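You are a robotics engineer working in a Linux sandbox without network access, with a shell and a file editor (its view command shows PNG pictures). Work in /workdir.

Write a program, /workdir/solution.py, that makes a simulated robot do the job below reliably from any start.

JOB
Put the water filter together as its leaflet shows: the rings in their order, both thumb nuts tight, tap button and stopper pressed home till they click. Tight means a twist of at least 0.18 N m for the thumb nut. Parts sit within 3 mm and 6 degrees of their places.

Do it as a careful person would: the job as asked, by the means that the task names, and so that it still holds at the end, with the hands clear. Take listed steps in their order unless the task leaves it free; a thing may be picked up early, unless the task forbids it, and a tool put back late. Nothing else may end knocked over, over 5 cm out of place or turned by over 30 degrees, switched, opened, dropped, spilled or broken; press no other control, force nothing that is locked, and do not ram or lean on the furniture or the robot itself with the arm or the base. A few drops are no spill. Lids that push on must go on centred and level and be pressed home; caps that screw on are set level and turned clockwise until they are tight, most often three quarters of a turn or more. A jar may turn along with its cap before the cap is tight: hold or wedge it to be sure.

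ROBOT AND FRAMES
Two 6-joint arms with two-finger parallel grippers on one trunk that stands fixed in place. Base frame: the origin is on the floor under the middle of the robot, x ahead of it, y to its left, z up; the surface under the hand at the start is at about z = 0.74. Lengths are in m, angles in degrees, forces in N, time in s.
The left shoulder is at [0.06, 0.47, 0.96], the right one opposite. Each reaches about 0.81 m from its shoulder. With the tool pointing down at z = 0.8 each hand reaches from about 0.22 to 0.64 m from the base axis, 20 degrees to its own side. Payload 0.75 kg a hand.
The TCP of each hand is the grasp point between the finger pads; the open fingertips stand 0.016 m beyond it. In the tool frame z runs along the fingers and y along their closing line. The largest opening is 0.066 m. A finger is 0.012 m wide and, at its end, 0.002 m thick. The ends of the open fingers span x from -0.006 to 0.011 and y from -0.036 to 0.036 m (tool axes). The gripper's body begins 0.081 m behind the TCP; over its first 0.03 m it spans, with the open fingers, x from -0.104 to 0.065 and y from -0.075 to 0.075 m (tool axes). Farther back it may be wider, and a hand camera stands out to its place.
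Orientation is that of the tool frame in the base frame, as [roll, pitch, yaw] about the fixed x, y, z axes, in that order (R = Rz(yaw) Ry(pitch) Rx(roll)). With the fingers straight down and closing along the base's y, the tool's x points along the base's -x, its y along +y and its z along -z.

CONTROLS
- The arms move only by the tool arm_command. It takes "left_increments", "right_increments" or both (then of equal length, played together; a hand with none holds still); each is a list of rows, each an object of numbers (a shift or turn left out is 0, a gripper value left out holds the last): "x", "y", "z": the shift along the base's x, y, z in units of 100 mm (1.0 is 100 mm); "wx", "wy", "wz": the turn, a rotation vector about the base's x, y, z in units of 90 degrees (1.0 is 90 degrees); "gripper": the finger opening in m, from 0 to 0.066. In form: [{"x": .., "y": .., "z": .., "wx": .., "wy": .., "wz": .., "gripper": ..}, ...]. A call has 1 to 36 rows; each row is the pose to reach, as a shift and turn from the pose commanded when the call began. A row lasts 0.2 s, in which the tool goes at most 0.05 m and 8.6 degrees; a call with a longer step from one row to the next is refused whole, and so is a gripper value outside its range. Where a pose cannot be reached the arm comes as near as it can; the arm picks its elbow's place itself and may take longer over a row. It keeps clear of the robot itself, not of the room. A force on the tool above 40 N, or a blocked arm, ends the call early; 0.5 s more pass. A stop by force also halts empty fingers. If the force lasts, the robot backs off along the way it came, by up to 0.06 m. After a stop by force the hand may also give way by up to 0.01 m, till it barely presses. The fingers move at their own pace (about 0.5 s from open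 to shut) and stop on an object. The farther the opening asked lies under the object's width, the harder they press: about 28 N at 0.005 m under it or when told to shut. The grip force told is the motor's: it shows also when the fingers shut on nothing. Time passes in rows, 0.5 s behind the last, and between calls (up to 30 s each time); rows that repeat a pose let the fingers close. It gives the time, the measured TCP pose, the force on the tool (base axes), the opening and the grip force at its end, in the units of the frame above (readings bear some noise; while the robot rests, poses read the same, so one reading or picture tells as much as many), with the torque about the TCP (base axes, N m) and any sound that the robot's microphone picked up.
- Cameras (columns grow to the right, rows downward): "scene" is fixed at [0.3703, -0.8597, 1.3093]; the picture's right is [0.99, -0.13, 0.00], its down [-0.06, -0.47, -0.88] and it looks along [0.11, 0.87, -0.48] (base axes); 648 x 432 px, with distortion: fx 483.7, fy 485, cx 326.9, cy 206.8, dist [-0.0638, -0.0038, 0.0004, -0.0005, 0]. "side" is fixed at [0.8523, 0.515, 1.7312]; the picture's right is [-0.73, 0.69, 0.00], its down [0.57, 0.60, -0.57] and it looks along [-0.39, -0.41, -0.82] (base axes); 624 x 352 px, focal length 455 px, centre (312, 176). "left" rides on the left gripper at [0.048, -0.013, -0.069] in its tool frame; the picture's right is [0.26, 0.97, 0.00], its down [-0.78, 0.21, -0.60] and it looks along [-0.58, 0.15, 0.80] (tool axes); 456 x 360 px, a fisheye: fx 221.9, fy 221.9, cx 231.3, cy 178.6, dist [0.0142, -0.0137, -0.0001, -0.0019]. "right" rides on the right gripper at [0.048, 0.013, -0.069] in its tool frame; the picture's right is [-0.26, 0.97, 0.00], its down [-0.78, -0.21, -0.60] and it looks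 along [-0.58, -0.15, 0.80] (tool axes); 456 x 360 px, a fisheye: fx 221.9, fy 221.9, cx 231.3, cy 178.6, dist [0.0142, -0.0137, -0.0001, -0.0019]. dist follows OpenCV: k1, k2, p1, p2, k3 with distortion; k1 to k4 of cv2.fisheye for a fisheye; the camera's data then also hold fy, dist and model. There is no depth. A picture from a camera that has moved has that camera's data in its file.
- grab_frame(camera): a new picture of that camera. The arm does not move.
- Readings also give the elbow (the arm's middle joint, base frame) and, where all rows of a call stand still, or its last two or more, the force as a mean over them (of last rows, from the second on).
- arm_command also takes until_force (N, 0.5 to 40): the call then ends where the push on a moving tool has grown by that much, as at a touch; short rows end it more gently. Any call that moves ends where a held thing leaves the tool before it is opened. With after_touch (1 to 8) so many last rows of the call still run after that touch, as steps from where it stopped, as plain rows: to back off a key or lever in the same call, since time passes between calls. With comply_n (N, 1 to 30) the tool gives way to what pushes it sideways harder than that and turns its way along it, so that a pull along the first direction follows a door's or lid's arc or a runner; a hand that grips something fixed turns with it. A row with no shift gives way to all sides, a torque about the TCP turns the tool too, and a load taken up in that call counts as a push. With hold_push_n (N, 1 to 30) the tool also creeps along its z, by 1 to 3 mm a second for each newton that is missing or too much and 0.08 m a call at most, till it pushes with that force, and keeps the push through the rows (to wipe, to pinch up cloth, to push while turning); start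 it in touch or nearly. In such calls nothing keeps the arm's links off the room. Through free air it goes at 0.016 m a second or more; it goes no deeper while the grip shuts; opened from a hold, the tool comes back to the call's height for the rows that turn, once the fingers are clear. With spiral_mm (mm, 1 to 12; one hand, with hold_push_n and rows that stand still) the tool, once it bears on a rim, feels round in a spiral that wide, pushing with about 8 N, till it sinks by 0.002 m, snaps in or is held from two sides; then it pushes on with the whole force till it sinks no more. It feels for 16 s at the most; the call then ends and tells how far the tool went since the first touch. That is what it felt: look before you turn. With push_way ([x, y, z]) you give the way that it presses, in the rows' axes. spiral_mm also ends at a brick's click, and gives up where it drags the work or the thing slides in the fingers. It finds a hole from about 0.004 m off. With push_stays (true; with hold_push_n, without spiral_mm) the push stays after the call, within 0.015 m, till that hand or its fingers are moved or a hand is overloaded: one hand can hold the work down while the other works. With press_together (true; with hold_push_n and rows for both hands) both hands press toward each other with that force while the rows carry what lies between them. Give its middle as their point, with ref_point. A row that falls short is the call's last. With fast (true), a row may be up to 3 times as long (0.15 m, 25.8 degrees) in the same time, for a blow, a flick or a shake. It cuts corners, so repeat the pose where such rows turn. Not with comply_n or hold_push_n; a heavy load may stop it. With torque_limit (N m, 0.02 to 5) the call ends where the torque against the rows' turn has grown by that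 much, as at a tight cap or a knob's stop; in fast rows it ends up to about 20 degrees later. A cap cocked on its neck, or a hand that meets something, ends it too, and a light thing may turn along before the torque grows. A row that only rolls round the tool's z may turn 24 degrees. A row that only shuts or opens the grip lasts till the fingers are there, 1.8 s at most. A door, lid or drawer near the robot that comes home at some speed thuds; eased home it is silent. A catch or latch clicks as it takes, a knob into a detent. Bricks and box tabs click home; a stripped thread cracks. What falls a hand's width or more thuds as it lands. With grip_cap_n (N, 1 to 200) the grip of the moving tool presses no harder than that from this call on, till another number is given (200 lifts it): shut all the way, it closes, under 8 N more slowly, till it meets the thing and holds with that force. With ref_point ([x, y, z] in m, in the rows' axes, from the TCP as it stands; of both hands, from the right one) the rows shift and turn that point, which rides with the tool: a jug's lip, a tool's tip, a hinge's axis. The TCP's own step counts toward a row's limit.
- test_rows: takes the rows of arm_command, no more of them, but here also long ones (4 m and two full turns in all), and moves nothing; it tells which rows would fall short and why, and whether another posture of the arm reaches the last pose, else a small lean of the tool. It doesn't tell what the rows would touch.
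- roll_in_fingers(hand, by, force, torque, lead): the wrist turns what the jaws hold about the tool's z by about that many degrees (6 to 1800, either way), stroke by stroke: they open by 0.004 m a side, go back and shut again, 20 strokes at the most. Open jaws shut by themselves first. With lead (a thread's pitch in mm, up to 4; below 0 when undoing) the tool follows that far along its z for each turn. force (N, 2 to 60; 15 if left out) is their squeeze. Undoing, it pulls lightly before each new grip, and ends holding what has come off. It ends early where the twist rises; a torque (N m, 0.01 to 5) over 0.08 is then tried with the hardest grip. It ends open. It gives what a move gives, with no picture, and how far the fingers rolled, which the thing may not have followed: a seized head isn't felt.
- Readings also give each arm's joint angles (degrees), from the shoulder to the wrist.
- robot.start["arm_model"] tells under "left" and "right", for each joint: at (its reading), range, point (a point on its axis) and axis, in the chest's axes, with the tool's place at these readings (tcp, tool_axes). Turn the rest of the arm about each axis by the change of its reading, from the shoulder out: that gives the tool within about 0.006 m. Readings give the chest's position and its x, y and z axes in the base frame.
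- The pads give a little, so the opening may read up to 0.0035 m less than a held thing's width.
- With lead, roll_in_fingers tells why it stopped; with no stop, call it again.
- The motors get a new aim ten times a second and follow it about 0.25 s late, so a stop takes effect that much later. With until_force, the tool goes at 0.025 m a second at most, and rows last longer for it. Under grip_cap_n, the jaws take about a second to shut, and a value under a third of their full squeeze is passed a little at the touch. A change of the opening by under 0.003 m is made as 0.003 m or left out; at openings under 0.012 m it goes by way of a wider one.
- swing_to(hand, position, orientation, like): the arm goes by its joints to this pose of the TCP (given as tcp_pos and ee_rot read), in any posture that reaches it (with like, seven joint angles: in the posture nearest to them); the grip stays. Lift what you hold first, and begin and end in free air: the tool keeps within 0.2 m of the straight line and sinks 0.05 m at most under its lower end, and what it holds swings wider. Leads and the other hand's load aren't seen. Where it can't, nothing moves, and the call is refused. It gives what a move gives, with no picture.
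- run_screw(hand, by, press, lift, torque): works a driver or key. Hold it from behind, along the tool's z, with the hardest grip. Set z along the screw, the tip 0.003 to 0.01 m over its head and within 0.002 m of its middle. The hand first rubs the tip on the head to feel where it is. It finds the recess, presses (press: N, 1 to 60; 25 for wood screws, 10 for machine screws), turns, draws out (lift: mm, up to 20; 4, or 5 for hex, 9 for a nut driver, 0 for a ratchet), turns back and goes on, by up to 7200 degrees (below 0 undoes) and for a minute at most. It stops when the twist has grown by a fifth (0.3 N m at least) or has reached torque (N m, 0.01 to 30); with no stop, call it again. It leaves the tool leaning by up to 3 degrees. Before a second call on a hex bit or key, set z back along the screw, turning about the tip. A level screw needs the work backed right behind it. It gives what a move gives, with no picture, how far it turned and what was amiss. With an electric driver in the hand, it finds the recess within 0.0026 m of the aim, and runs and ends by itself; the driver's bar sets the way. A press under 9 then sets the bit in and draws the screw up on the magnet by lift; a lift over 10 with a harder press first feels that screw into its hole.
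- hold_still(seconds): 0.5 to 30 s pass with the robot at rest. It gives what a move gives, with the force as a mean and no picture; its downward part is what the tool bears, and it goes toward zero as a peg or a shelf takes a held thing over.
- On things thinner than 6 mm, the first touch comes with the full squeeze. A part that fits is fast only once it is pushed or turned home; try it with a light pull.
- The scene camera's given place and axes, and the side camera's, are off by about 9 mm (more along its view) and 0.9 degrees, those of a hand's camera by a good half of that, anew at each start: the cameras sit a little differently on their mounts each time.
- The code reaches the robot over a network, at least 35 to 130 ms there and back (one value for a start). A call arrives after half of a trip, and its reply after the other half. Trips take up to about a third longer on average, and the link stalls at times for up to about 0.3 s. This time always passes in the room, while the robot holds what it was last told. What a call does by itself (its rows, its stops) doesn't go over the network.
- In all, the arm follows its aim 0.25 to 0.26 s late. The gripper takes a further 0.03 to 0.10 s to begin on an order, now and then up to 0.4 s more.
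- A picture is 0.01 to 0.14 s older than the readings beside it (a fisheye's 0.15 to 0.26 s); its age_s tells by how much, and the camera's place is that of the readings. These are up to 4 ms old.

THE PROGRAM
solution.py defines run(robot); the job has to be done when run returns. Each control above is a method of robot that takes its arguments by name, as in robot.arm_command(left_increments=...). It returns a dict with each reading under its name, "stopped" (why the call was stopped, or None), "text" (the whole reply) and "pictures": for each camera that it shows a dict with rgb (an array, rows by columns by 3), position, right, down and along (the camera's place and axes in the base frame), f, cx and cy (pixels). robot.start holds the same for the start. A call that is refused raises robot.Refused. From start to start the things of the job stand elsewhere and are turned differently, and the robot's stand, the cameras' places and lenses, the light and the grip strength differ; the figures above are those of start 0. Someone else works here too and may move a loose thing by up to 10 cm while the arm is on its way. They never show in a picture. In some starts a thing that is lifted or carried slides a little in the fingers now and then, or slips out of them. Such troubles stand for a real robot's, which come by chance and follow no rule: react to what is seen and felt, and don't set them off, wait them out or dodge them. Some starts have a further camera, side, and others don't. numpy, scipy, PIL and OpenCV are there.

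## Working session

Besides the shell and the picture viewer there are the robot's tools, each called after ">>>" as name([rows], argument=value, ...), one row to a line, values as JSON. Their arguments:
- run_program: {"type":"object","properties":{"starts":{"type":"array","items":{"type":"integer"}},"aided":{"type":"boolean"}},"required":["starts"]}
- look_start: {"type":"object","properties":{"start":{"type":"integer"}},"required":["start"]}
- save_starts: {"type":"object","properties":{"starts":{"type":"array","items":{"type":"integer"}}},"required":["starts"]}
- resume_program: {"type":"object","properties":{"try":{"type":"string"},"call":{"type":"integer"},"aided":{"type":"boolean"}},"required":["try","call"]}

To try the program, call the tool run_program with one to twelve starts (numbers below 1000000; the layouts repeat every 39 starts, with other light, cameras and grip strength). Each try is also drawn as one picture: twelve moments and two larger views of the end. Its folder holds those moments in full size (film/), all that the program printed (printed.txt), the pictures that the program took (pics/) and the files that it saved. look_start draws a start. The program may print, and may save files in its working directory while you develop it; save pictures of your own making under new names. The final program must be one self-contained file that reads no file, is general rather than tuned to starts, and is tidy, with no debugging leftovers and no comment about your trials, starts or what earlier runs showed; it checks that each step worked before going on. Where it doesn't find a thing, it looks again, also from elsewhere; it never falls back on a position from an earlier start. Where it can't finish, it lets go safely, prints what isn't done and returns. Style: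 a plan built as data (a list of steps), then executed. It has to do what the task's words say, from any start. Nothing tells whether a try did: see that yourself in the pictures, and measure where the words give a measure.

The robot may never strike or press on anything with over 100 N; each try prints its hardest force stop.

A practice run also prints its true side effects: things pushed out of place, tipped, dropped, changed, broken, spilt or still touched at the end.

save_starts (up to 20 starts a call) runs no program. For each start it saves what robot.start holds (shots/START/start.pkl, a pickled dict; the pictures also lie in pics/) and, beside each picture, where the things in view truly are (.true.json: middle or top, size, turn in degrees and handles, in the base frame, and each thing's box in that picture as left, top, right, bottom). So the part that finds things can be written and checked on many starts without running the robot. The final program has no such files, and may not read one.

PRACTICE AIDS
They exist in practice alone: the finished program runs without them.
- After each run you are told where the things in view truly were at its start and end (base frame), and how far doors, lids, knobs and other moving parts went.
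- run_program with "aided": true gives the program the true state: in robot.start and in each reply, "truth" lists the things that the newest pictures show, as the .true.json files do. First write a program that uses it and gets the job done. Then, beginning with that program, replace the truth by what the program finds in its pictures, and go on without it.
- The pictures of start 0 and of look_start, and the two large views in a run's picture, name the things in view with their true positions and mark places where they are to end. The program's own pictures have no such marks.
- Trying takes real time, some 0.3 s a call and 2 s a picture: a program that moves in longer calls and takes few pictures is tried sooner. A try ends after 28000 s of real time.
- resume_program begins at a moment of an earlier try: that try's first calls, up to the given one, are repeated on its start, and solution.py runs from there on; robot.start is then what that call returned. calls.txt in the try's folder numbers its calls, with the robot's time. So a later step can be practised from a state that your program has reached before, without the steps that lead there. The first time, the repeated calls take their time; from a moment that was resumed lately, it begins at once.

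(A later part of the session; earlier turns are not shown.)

```bash
cd /workdir && cat runs/010*/out.txt
```

```text
A [3.4 0.4 2.6] [ 0.2 -0.2 -0. ] [-0.03  0.47 -1.04  0.2   0.37 -0.02] [1.79, 0.08, 1.78]
A [ 3.9 -0.2  3.4] [-0.  -0.1 -0. ] [-0.03  0.61 -1.39  0.01  0.68 -0.04] [1.69, -0.51, 1.09]
A [5.5 0.7 3.2] [ 0.2 -0.2 -0. ] [ 0.01  0.85 -1.64  0.18  0.58  0.02] [6.69, 0.48, 2.79]
A [ 5.7 -0.2  3.5] [-0.1 -0.2 -0. ] [ 0.02  0.88 -1.73 -0.12  0.65  0.06] [5.26, 0.22, 2.69]
A [5.3 0.4 2.7] [ 0.2 -0.  -0. ] [-0.03  0.94 -1.7   0.2   0.76 -0.03] [7.67, 0.93, 2.58]
A [ 5.3 -0.5  2.7] [-0.1  0.  -0. ] [-0.03  0.94 -1.7  -0.1   0.76  0.01] [7.92, -0.39, 2.93]
A [ 5.6 -0.2  3.4] [-0.1 -0.1 -0. ] [ 0.02  0.93 -1.79 -0.12  0.77  0.06] [6.73, -0.29, 2.96]
A [5.5 0.3 3.1] [ 0.1 -0.1 -0.1] [ 0.01  0.91 -1.72  0.07  0.7   0.06] [6.95, -0.32, 2.79]
A [5.5 1.  2.9] [ 0.3 -0.1  0.1] [-0.01  0.92 -1.68  0.34  0.66 -0.16] [7.03, 1.35, 1.93]
A [5.4 0.3 2.3] [ 0.1 -0.1  0.2] [-0.05  0.91 -1.56  0.21  0.55 -0.33] [6.96, 0.51, 2.95]
A2 [5.3 0.2 3.7] [-0.   0.1  0.4] [-0.05  0.98 -1.96  0.17  1.08 -0.5 ] [6.39, 0.37, 2.34]
A2 [5.8 0.4 3.5] [0.1 0.1 0.1] [-0.02  1.08 -2.05  0.16  1.07 -0.18] [3.56, 0.74, 0.88]
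A2 [6.  0.3 1.1] [ 0.1 -0.   0.1] [-0.03  1.11 -1.6   0.16  0.49 -0.2 ] [9.91, 0.35, 2.14]
A2 [ 6.8 -0.2  2. ] [-0.  -0.2  0.1] [-0.05  1.12 -1.74  0.06  0.42 -0.17] [9.72, 0.09, 3.36]
A2 [ 6.7 -0.2  2.2] [-0.  -0.2  0.2] [-0.07  1.1  -1.75  0.1   0.45 -0.3 ] [9.54, -0.47, 3.25]
A2 [ 5.6 -0.2  1.7] [0.  0.2 0.2] [-0.07  1.14 -1.8   0.11  0.86 -0.31] [8.46, 0.11, 2.62]
A2 [ 6.2 -0.5  1.4] [-0.1 -0.1  0.2] [-0.07  1.08 -1.6  -0.01  0.42 -0.25] [10.33, -0.18, 2.9]
A2 [5.3 0.2 2.9] [0.1 0.1 0.1] [-0.05  1.   -1.83  0.17  0.93 -0.22] [8.37, 0.15, 3.52]
B [3.7 0.2 2.1] [0.1 0.6 0.1] [-0.05  1.01 -1.8   0.17  1.39 -0.22] [0.06, -0.2, -1.28]
B [ 6.3 -0.3  2.9] [-0.  -0.2  0.2] [-0.09  1.01 -1.77  0.11  0.57 -0.32] [5.2, 0.24, 2.15]
B [ 2.9 -0.5  1.8] [-0.   0.9  0.2] [-0.12  1.04 -1.85  0.13  1.71 -0.36] [-6.4, 0.06, -3.79]
B [5.9 0.1 2.1] [ 0.1 -0.1  0.1] [-0.06  1.01 -1.64  0.17  0.53 -0.23] [7.52, 0.3, 2.53]
B [ 2.3 -0.1  2.2] [0.  1.1 0.1] [-0.04  1.05 -1.97  0.07  2.03 -0.17] [-6.68, -0.01, -3.77]
B [5.4 0.2 2.1] [0.2 0.1 0.2] [-0.1   1.03 -1.72  0.3   0.79 -0.32] [9.0, 1.0, 3.19]
B [2.8 0.1 1.4] [0.1 0.8 0.1] [-0.06  0.97 -1.67  0.18  1.49 -0.24] [-1.49, 0.11, -2.81]
B [6.2 0.5 2.4] [ 0.2 -0.1  0.2] [-0.05  1.06 -1.77  0.28  0.6  -0.27] [7.52, 0.55, 2.49]
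C [ 2.2 -0.2  3. ] [0.  1.1 0.1] [-0.05  1.01 -2.09  0.07  2.17 -0.19] [-8.78, -0.31, -4.28]
C [ 5.2 -0.5  3.1] [0.  0.1 0.2] [-0.12  0.97 -1.84  0.12  0.96 -0.36] [8.8, -0.2, 3.25]
C [1.9 0.6 1.3] [0.3 1.  0.1] [-0.07  0.93 -1.63  0.37  1.7  -0.23] [-7.86, -0.14, -4.27]
C [5.2 0.2 3. ] [0.2 0.1 0.2] [-0.1   0.98 -1.82  0.3   0.94 -0.32] [5.58, 0.56, 1.96]
C [3.2 0.  2.2] [0.1 0.7 0.1] [-0.08  0.97 -1.8   0.18  1.52 -0.25] [-6.15, 0.0, -3.9]
C [ 6.  -0.4  1.9] [ 0.1 -0.3  0.1] [-0.14  0.91 -1.44  0.2   0.22 -0.31] [9.37, 0.18, 3.16]
C [2.1 0.5 3.3] [0.3 0.9 0.2] [-0.11  0.87 -1.92  0.42  1.95 -0.38] [-8.93, 0.35, -4.58]
C [ 5.8 -0.2  2.7] [ 0.1 -0.2  0.2] [-0.13  0.92 -1.62  0.23  0.5  -0.41] [8.08, -0.26, 3.45]
T [5.3 0.  3.4] [ 0.1 -0.1  0.2] [-0.09  0.87 -1.72  0.22  0.75 -0.38] [8.58, 0.84, 2.47]
T [ 5.1 -0.2  2.1] [ 0.1 -0.1  0.2] [-0.12  0.86 -1.45  0.23  0.49 -0.41] [8.34, 0.4, 2.42]
T [ 4.9 -0.2  2.5] [ 0.1 -0.1  0.2] [-0.12  0.81 -1.47  0.23  0.56 -0.41] [9.21, -0.16, 2.77]
T [ 4.8 -0.2  2.6] [ 0.1 -0.1  0.2] [-0.12  0.79 -1.47  0.23  0.57 -0.41] [9.54, -0.12, 2.46]
T [ 4.6 -0.2  2.4] [ 0.1 -0.1  0.2] [-0.12  0.76 -1.38  0.23  0.53 -0.41] [8.78, 0.24, 2.52]
T [ 4.8 -0.2  2.5] [ 0.1 -0.2  0.2] [-0.12  0.73 -1.35  0.23  0.42 -0.41] [8.06, -0.29, 2.71]
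T [ 5.1 -0.2  2.6] [ 0.1 -0.3  0.3] [-0.14  0.73 -1.34  0.28  0.31 -0.54] [7.05, 0.84, 2.98]
T [ 5.7 -0.4  3.6] [ 0.1 -0.3  0.3] [-0.17  0.82 -1.65  0.29  0.53 -0.57] [6.23, 0.44, 2.49]
T2 [ 2.5 -0.1  5.3] [0.1 0.7 0.2] [-0.11  0.79 -2.16  0.23  2.07 -0.4 ] [-1.87, 0.26, -5.2]
T2 [ 5.3 -0.3  3.4] [ 0.1 -0.3  0.2] [-0.14  0.75 -1.52  0.24  0.47 -0.43] [7.59, 0.54, 3.61]
T2 [ 2.6 -0.3  6.4] [0.1 0.6 0.3] [-0.16  0.73 -2.27  0.29  2.14 -0.56] [-1.97, 0.93, -5.26]
T2 [ 5.3 -0.3  4.4] [ 0.1 -0.3  0.3] [-0.16  0.73 -1.69  0.28  0.66 -0.56] [7.51, 0.87, 3.47]
T2 [ 3.9 -0.5 10.3] [0.1 0.2 0.3] [-0.19  0.67 -2.86  0.3   2.39 -0.59] [-5.37, 0.55, -4.84]
T2 [ 6.4 -0.2  7.6] [ 0.1 -0.6  0.3] [-0.14  0.7  -2.2   0.28  0.9  -0.54] [4.68, 0.27, 3.92]
T2 [ 3.7 -0.6  9.7] [0.1 0.3 0.3] [-0.2   0.7  -2.81  0.3   2.4  -0.61] [-3.89, 0.16, -4.76]
T2 [ 5.5 -0.4  5. ] [ 0.1 -0.3  0.3] [-0.17  0.76 -1.84  0.29  0.78 -0.58] [7.48, 0.42, 3.49]
S [ 1.9 -0.5 -1. ] [0.1 0.5 0.3] [-0.19  0.67 -0.76  0.3   0.59 -0.59] None
S [-1.5 -0.5  0.4] [0.1 1.6 0.3] [-0.18  0.66 -1.25  0.3   2.19 -0.59] None
S [ 1.1 -0.6 -1.6] [0.1 0.8 0.3] [-0.2   0.71 -0.76  0.3   0.85 -0.61] None
S [-1.  -0.8  1.3] [0.1 1.6 0.3] [-0.23  0.74 -1.52  0.31  2.38 -0.64] None
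S [ 1.2 -0.8 -1.7] [0.1 0.8 0.3] [-0.23  0.73 -0.77  0.31  0.83 -0.64] None
S [-1.1 -0.8  0.9] [0.1 1.6 0.3] [-0.23  0.73 -1.43  0.31  2.3  -0.64] None
S [ 1.4 -0.8 -1. ] [0.1 0.7 0.3] [-0.23  0.7  -0.84  0.31  0.84 -0.64] None
S [-1.  -0.7  1.1] [0.1 1.6 0.3] [-0.22  0.74 -1.49  0.31  2.34 -0.62] None
U [-1.7  0.1  9.5] [0.4 2.  0.4] [-0.25  0.72 -3.15  0.64  4.43 -0.79] [-8.96, 1.33, -4.63]
U [ 1.4 -0.7  7. ] [0.1 1.  0.3] [-0.22  0.73 -2.48  0.31  2.74 -0.63] [4.68, -0.14, 3.52]
U [-1.2 -0.9 10.5] [0.1 1.8 0.3] [-0.25  0.68 -3.25  0.32  4.37 -0.66] [-9.52, -0.39, -4.46]
U [ 1.9 -0.1  8.6] [0.4 0.9 0.4] [-0.29  0.74 -2.78  0.66  2.93 -0.83] [3.25, 0.85, 3.5]
U [-1.3 -0.6 10.4] [0.3 2.1 0.4] [-0.31  0.84 -3.5   0.55  4.75 -0.81] [-8.52, 0.29, -4.28]
U [ 2.9 -1.3  7.3] [-0.   0.8  0.4] [-0.27  0.89 -2.69  0.25  2.6  -0.75] [4.24, -0.38, 3.74]
U [-1.6 -1.1 10.5] [0.1 2.2 0.3] [-0.28  0.85 -3.54  0.33  4.89 -0.69] [-9.58, 0.18, -4.46]
U [ 2.3 -0.7  6.5] [0.2 0.9 0.4] [-0.27  0.85 -2.51  0.44  2.56 -0.73] [5.71, 0.41, 3.51]
```

```bash
cd /workdir && ls -la . src exp && cat mk.sh && cat exp/log.py
```

```text
.:
total 11956
drwxr-xr-x 10 agent agent     4096 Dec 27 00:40 .
drwxr-xr-x 22 root  root      4096 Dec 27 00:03 ..
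drwxr-xr-x  2 agent agent     4096 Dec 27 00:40 __pycache__
-rw-r--r--  1 agent agent      327 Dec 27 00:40 an1.py
-rw-r--r--  1 agent agent     1987 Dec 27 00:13 cal1.py
-rw-r--r--  1 agent agent    19801 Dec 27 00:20 cal2.out
-rw-r--r--  1 agent agent   185202 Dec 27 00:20 cal2.pkl
-rw-r--r--  1 agent agent     3439 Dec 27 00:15 cal2.py
-rw-r--r--  1 agent agent     2655 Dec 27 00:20 cal3.py
-rw-r--r--  1 agent agent     1701 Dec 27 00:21 cal4.py
-rw-r--r--  1 agent agent     1007 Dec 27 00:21 cal5.py
-rw-r--r--  1 agent agent      783 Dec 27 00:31 col1.py
-rw-r--r--  1 agent agent     1949 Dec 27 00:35 dev.py
-rw-r--r--  1 agent agent     3132 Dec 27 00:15 dev_fit.py
drwxr-xr-x  2 agent agent     4096 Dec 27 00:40 exp
-rw-r--r--  1 agent agent 11835802 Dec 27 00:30 fing.pkl
-rw-r--r--  1 agent agent     1193 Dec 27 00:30 fing1.py
-rw-r--r--  1 agent agent     1622 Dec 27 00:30 fing2.py
-rw-r--r--  1 agent agent     1657 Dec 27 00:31 fing3.pkl
-rw-r--r--  1 agent agent     3874 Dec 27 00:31 fing3.py
-rw-r--r--  1 agent agent      778 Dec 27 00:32 fing4.py
-rw-r--r--  1 agent agent      404 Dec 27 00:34 fing5.py
-rw-r--r--  1 agent agent      648 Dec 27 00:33 fing6.py
-rw-r--r--  1 agent agent     1255 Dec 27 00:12 lib_dev.py
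-rwxr-xr-x  1 agent agent      102 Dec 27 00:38 mk.sh
drwxr-xr-x  2 agent agent     4096 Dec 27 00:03 pics
drwxr-xr-x 12 agent agent     4096 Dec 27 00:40 runs
drwxr-xr-x 41 agent agent     4096 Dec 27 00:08 shots
-rw-r--r--  1 agent agent    19866 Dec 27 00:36 shp1.pkl
-rw-r--r--  1 agent agent     1656 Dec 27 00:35 shp1.py
-rw-r--r--  1 agent agent     2648 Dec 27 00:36 shp2.py
-rw-r--r--  1 agent agent     3673 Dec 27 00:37 shp3.py
-rw-r--r--  1 agent agent    32730 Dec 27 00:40 solution.py
drwxr-xr-x  2 agent agent     4096 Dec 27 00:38 src
drwxr-xr-x  3 agent agent     4096 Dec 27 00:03 start0
-rw-r--r--  1 agent agent     1802 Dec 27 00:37 stiff1.py
-rw-r--r--  1 agent agent     1652 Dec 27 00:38 stiff2.py
-rw-r--r--  1 agent agent     1793 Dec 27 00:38 stiff3.py
drwxr-xr-x  2 agent agent     4096 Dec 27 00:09 v

exp:
total 48
drwxr-xr-x  2 agent agent 4096 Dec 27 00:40 .
drwxr-xr-x 10 agent agent 4096 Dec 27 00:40 ..
-rw-r--r--  1 agent agent 2400 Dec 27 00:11 base.py
-rw-r--r--  1 agent agent 1433 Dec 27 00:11 e1.py
-rw-r--r--  1 agent agent 1421 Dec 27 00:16 e2.py
-rw-r--r--  1 agent agent  931 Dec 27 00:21 e3.py
-rw-r--r--  1 agent agent  927 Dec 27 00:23 e4.py
-rw-r--r--  1 agent agent  965 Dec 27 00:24 e5.py
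-rw-r--r--  1 agent agent 1128 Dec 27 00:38 e6.py
-rw-r--r--  1 agent agent 1444 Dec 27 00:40 e7.py
-rw-r--r--  1 agent agent  790 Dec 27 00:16 kin.py
-rw-r--r--  1 agent agent  736 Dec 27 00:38 log.py

src:
total 48
drwxr-xr-x  2 agent agent 4096 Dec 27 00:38 .
drwxr-xr-x 10 agent agent 4096 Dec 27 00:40 ..
-rw-r--r--  1 agent agent 2304 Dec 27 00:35 a_geom.py
-rw-r--r--  1 agent agent 3651 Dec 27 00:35 b_kinematics.py
-rw-r--r--  1 agent agent 7472 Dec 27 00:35 c_camera.py
-rw-r--r--  1 agent agent 4622 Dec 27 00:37 d_shapes.py
-rw-r--r--  1 agent agent 8723 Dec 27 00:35 e_fitting.py
-rw-r--r--  1 agent agent 3778 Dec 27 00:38 f_arm.py
#!/bin/bash
cd /workdir; cat src/*.py exp/log.py "$@" > solution.py; python -m py_compile solution.py
import pickle, time
class Logged:
    def __init__(s,r): s.r=r; s.start=r.start; s.Refused=r.Refused; s.log=[('start',{},dict(r.start))]
    def __getattr__(s,n):
        def f(**k):
            r=getattr(s.r,n)(**k); s.log.append((n,k,dict(r))); return r
        return f
    def done(s): pickle.dump(s.log,open('log.pkl','wb'))
def say(*a): open('out.txt','a').write(' '.join(str(np.round(x,2)) if isinstance(x,(np.ndarray,float)) else str(x) for x in a)+'\n')
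np.set_printoptions(suppress=True,linewidth=200)
DOWN=np.diag([-1.,1,-1])
def toolR(az,tilt=0,roll=0): return turn([0,0,rad(az)])@turn([0,-rad(tilt),0])@DOWN@turn([0,0,rad(roll)])
def radial(a,p): s=a.calibration.shoulder[:3,3]; return deg(math.atan2(p[1]-s[1],p[0]-s[0]))
```

```bash
cd /workdir && cat src/a_geom.py src/b_kinematics.py src/c_camera.py
```

```text
import math
from dataclasses import dataclass, field

import cv2
import numpy as np
from scipy.linalg import block_diag
from scipy.spatial import ConvexHull
from scipy.spatial.transform import Rotation

# ---------------------------------------------------------------- geometry

UP = np.array([0.0, 0.0, 1.0])
HANDS = ("left", "right")
rad, deg = math.radians, math.degrees
norm = np.linalg.norm


def unit(v):
    return np.asarray(v, float) / max(norm(v), 1e-12)


def turn(vector):
    """Rotation matrix of a rotation vector."""
    return cv2.Rodrigues(np.asarray(vector, float))[0]


def turn_vector(matrix):
    return Rotation.from_matrix(matrix).as_rotvec()


def turn_onto(a, b):
    """The smallest rotation that takes direction a to direction b."""
    axis = np.cross(a, b)
    if norm(axis) < 1e-9:
        axis = np.cross(a, [1.0, 0.0, 0.0] if abs(a[0]) < 0.9 else [0.0, 1.0, 0.0])
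    return turn(unit(axis) * angle_between(a, b))


def angle_between(a, b):
    return math.atan2(norm(np.cross(a, b)), float(np.dot(a, b)))


def skew(v):
    return np.array([[0.0, -v[2], v[1]], [v[2], 0.0, -v[0]], [-v[1], v[0], 0.0]])


def pose(position=(0.0, 0.0, 0.0), rotation=None):
    T = np.eye(4)
    T[:3, 3] = position
    if rotation is not None:
        T[:3, :3] = rotation
    return T


def inverse(T):
    return pose(-T[:3, :3].T @ T[:3, 3], T[:3, :3].T)


def carry(T, points):
    """Points given in frame T, expressed in the outer frame."""
    return np.asarray(points, float) @ T[:3, :3].T + T[:3, 3]


def shifted(T, shift):
    return pose(T[:3, 3] + shift, T[:3, :3])


def nudged(T, step):
    """T moved by a small shift and turn, both given in its own axes."""
    return T @ pose(step[:3], turn(step[3:]))


def difference(A, B):
    """The step, in the axes of A, that takes A to B."""
    D = inverse(A) @ B
    return np.r_[D[:3, 3], turn_vector(D[:3, :3])]


def adjoint(T):
    """Maps a step in the axes of T to the same motion as a step in the outer frame."""
    A = np.zeros((6, 6))
    A[:3, :3] = A[3:, 3:] = T[:3, :3]
    A[:3, 3:] = skew(T[:3, 3]) @ T[:3, :3]
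    return A


def turned_about(T, point, vector):
    R = turn(vector)
    return pose(point + R @ (T[:3, 3] - point), R @ T[:3, :3])


def tilt_of(T):
    return deg(angle_between(T[:3, 2], UP))


# ---------------------------------------------------------------- arm kinematics

UPPER_ARM = np.array([0.0596, 0.0, 0.3])
FOREARM, WRIST_TO_TCP = 0.3, 0.1997
LINKS = np.array([[0, 0, 0], [0, 0, 0], UPPER_ARM, [0, 0, 0], [0, 0, FOREARM], [0, 0, 0]], float)
JOINT_AXES = (2, 1, 1, 2, 1, 2)


def joint_frames(angles):
    """The frames after each joint and that of the tool, from the shoulder; for one posture or many."""
    angles = np.asarray(angles, float)
    frames, T = [], np.eye(4)
    for joint, axis in enumerate(JOINT_AXES):
        a, b = (axis + 1) % 3, (axis + 2) % 3
        step = np.tile(pose(LINKS[joint]), angles.shape[:-1] + (1, 1))
        step[..., a, a] = step[..., b, b] = np.cos(angles[..., joint])
        step[..., b, a] = np.sin(angles[..., joint])
        step[..., a, b] = -step[..., b, a]
        T = T @ step
        frames.append(T)
    return frames + [T @ pose(WRIST_TO_TCP * UP)]


def jacobian(angles):
    """Shift and turn of the tool, in the shoulder's axes, for each joint's turn."""
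    *frames, tool = joint_frames(angles)
    axes = np.array([T[:3, axis] for T, axis in zip(frames, JOINT_AXES)])
    origins = np.array([T[:3, 3] for T in frames])
    return np.hstack([np.cross(axes, tool[:3, 3] - origins), axes]).T


def joint_angles(T):
    """The posture (elbow up, wrist bent forward) for tool poses from the shoulder; NaN beyond reach."""
    wrist = T[..., :3, 3] - WRIST_TO_TCP * T[..., :3, 2]
    upper, crank = norm(UPPER_ARM), math.atan2(UPPER_ARM[0], UPPER_ARM[2])
    bend = ((wrist ** 2).sum(-1) - upper ** 2 - FOREARM ** 2) / (2 * upper * FOREARM)
    bend = np.arccos(np.where(abs(bend) < 1, bend, np.nan))
    lean = (np.arctan2(np.hypot(wrist[..., 0], wrist[..., 1]), wrist[..., 2])
            - np.arctan2(FOREARM * np.sin(bend), upper + FOREARM * np.cos(bend)))
    arm = [np.arctan2(wrist[..., 1], wrist[..., 0]), lean - crank, bend + crank]
    forearm = joint_frames(np.stack(arm + [np.zeros_like(bend)] * 3, -1))[2]
    M = np.swapaxes(forearm[..., :3, :3], -1, -2) @ T[..., :3, :3]
    return np.stack(arm + [np.arctan2(M[..., 1, 2], M[..., 0, 2]), np.arccos(np.clip(M[..., 2, 2], -1, 1)),
                           np.arctan2(M[..., 2, 1], -M[..., 2, 0])], -1)


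class Calibration:
    """How an arm truly stands for its readings: joint offsets, then shoulder and camera mount errors."""

    def __init__(self, shoulder, mount):
        self.shoulder, self.read_mount = pose(shoulder), mount
        self.errors, self.expected = np.zeros(18), np.zeros(18)
        self.spread = np.repeat([0.015, 0.05, 0.003, 0.007, 4e-4, 0.002], 3)

    def root(self):
        return nudged(self.shoulder, self.errors[6:12])

    def mount(self):
        return nudged(self.read_mount, self.errors[12:])

    def frames(self, angles):
        root = self.root()
        return [root @ T for T in joint_frames(angles + self.errors[:6])]

    def tool(self, angles):
        return self.frames(angles)[-1]

    def angles(self, tool):
        return joint_angles(inverse(self.root()) @ tool) - self.errors[:6]

    def read_tool(self, angles):
        return self.shoulder @ joint_frames(angles)[-1]

    def read_angles(self, tool):
        return joint_angles(inverse(self.shoulder) @ tool)

    def camera_slopes(self, angles):
        """Derivative of the camera's pose, as a step in its own axes, by the errors."""
        true = angles + self.errors[:6]
        tool, mount = joint_frames(true)[-1], self.mount()
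        joints = adjoint(inverse(mount)) @ np.kron(np.eye(2), tool[:3, :3].T) @ jacobian(true)
        return np.hstack([joints, adjoint(inverse(tool @ mount)), np.eye(6)])


# ---------------------------------------------------------------- cameras

# A finger in the tool frame, y counted outward from its pad: three outline edges, and two convex blocks.
FINGER_EDGES = 1e-3 * np.array([[[8.3, 2.9, 13.5], [13.8, 15.0, -14.6]],
                                [[5.3, 0.1, 15.9], [-0.1, 0.0, 15.6]],
                                [[-2.7, 0.2, 13.3], [-23.2, 6.1, -42.2]]])
FINGER_BLOCKS = [1e-3 * np.array(corners) for corners in (
    [[7.4, 0, 16], [-1.9, 0, 15.6], [7.8, 1.9, 16], [-1.9, 1.9, 15.6], [-28.2, 7.6, -57], [-28.2, 27, -42],
     [19.7, 27, -42], [21.5, 8, -57], [-28.2, 8, -80], [-28.2, 27, -80], [21, 27, -80], [21, 8, -80]],
    [[x, y, z] for y in (6, 27) for x, z in ((15, -38), (25, -45), (29, -52), (28, -60), (21, -68), (10, -60))])]
FINGER_PLANES = [np.unique(ConvexHull(corners).equations.round(6), axis=0) for corners in FINGER_BLOCKS]

COLOURS = {
    "blue": lambda r, g, b: ((b - r) / b - 0.05) / 0.2,
    "red": lambda r, g, b: ((r - np.maximum(g, b)) / r - 0.45) / 0.15,
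    "pink": lambda r, g, b: np.minimum(((r - g) / r - 0.05) / 0.1, ((b - g) / r + 0.12) / 0.08),
    "yellow": lambda r, g, b: ((g - b - 1.2 * (r - g).clip(0)) / g - 0.15) / 0.15,
    "black": lambda r, g, b: np.minimum((150 - r) / 40, (0.35 - abs(r - b) / r) / 0.1),
}


class Picture:
    """One picture with its lens. Points are in the camera's own frame."""

    def __init__(self, data):
        self.rgb = np.asarray(data["rgb"], np.uint8)
        self.height, self.width = self.rgb.shape[:2]
        self.focal = np.array([data["f"], data.get("fy", data["f"])], float)
        self.centre = np.array([data["cx"], data["cy"]], float)
        self.fisheye = data.get("model") == "fisheye"
        self.dist = np.asarray(data.get("dist", np.zeros(5)), float)
        axes = np.column_stack([data["right"], data["down"], data["along"]])
        self.read_pose = pose(data["position"], Rotation.from_matrix(axes).as_matrix())
        self.smooth = cv2.GaussianBlur(self.rgb.astype(np.float32), (0, 0), 0.7)
        self.likenesses = {}

    def project(self, P):
        P = np.asarray(P, float)
        k = self.dist
        if self.fisheye:
            r = np.hypot(P[..., 0], P[..., 1]) + 1e-12
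            a = np.minimum(np.arctan2(r, P[..., 2]), 1.35)
            s = a * a
            xy = P[..., :2] * (a * (1 + s * (k[0] + s * (k[1] + s * (k[2] + s * k[3])))) / r)[..., None]
        else:
            x, y = np.moveaxis(np.clip(P[..., :2] / np.maximum(P[..., 2:], 1e-6), -1.1, 1.1), -1, 0)
            s = x * x + y * y
            gain = 1 + s * (k[0] + s * (k[1] + s * k[4]))
            xy = np.stack([x * gain + 2 * k[2] * x * y + k[3] * (s + 2 * x * x),
                           y * gain + k[2] * (s + 2 * y * y) + 2 * k[3] * x * y], -1)
        return xy * self.focal + self.centre

    def rays(self, pixels):
        pixels = np.asarray(pixels, float).reshape(-1, 1, 2)
        K = np.array([[self.focal[0], 0, self.centre[0]], [0, self.focal[1], self.centre[1]], [0, 0, 1]])
        undistort = cv2.fisheye.undistortPoints if self.fisheye else cv2.undistortPoints
        xy = undistort(pixels, K, self.dist).reshape(-1, 2)
        rays = np.column_stack([xy, np.ones(len(xy))])
        return rays / norm(rays, axis=1, keepdims=True)

    def slopes(self, P):
        """Derivative of the pixel by the point, as an array [point, pixel axis, space axis]."""
        steps = 1e-5 * np.eye(3)[:, None]
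        return np.moveaxis(self.project(P + steps) - self.project(P), 0, -1) / 1e-5

    def contains(self, pixels, margin=3):
        inside = np.all((pixels > margin) & (pixels < [self.width - margin, self.height - margin]), axis=-1)
        return inside & ((not self.fisheye) | (norm(pixels - self.centre, axis=-1) < 1.06 * self.focal[0] - margin))

    def sample(self, pixels, image=None):
        image = self.smooth if image is None else image
        return cv2.remap(image, pixels.astype(np.float32), None, cv2.INTER_LINEAR, borderMode=cv2.BORDER_REPLICATE)

    def likeness(self, colour):
        """For each pixel, from 0 to 1, how much it looks like a part of this colour."""
        if colour not in self.likenesses:
            self.likenesses[colour] = COLOURS[colour](*np.moveaxis(self.smooth + 8, -1, 0)).clip(0, 1).astype(np.float32)
        return self.likenesses[colour]


def behind_fingers(eye, points, opening, margin=0.001):
    """Which points (tool frame) a finger hides from the eye."""
    hidden = np.zeros(len(points), bool)
    for side in (1, -1):
        start, end = (p * [1, side, 1] - [0, opening / 2, 0] for p in (eye, points))
        for planes in FINGER_PLANES:
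            outside = planes[:, :3] @ start + planes[:, 3] - margin
            rate = (end - start) @ planes[:, :3].T + 1e-12
            crossing = -outside / rate
            enter = np.where(rate < 0, crossing, 0).max(1)
            hidden |= enter < np.where(rate > 0, crossing, 1).min(1).clip(max=1)
    return hidden


def finger_outline(picture, mount, opening):
    """Points along the fingers' outline in the tool frame, and the outward normals of their pixels."""
    points, normals = [], []
    for side in (1, -1):
        for (start, end), count, sense in zip(FINGER_EDGES, (14, 7, 21), (1, -1, -1)):
            line = (np.linspace(start, end, count) + [0, opening / 2, 0]) * [1, side, 1]
            tangent = np.gradient(picture.project(carry(inverse(mount), line)), axis=0)
            points.append(line)
            normals.append(tangent[:, ::-1] * [1, -1] * side * sense / norm(tangent, axis=1, keepdims=True))
    return np.vstack(points), np.vstack(normals)


def mount_from_fingers(pictures, mount, opening):
    """The camera's true pose in the tool frame, from the dark outline of the fingers in its pictures."""
    picture, given = pictures[0], mount
    shade = np.mean([np.log(each.smooth[..., 0] + 15) for each in pictures], axis=0)
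    points, normals = finger_outline(picture, mount, opening)
    across = normals * picture.focal / norm(points - mount[:3, 3], axis=1, keepdims=True)
    for step, count in ((0.002, 9), (0.001, 5), (0.0005, 4)):
        shifts = step * (np.indices((2 * count + 1,) * 3).reshape(3, -1).T - count)
        pixels = picture.project((points - mount[:3, 3] - shifts[:, None]) @ mount[:3, :3])
        rise = picture.sample(pixels + step * across, shade) - picture.sample(pixels - step * across, shade)
        near_tips = rise.clip(0, 0.7).reshape(len(shifts), 2, 6, 7)[:, :, :4].mean(3)
        mount = shifted(mount, shifts[np.log(near_tips + 0.03).sum((1, 2)).argmax()])
    shade = np.mean([each.smooth[..., 0] for each in pictures], axis=0)
    along = np.arange(-2.5, 2.6, 0.25)
    stiffness = np.diag([0.0] * 3 + [0.007 ** -2] * 3)
    for _ in range(5):
        P = carry(inverse(mount), points)
        rise = np.diff(picture.sample(picture.project(P)[:, None] + normals[:, None] * along[:, None], shade)).clip(0)
        peak = (rise - 0.6 * rise.max(1, keepdims=True)).clip(0) + 1e-9
        offset = peak @ (along[1:] - 0.125) / peak.sum(1)
        weight = (rise.max(1) / 3).clip(0, 1) / (1 + (offset / 0.7) ** 2)
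        push = np.einsum("ni,nij->nj", normals, picture.slopes(P))
        J = -np.hstack([push, np.cross(P, push)])
        mount = nudged(mount, np.linalg.solve((J.T * weight) @ J + stiffness,
                                              J.T @ (weight * offset) + stiffness @ difference(mount, given)))
    return mount
```

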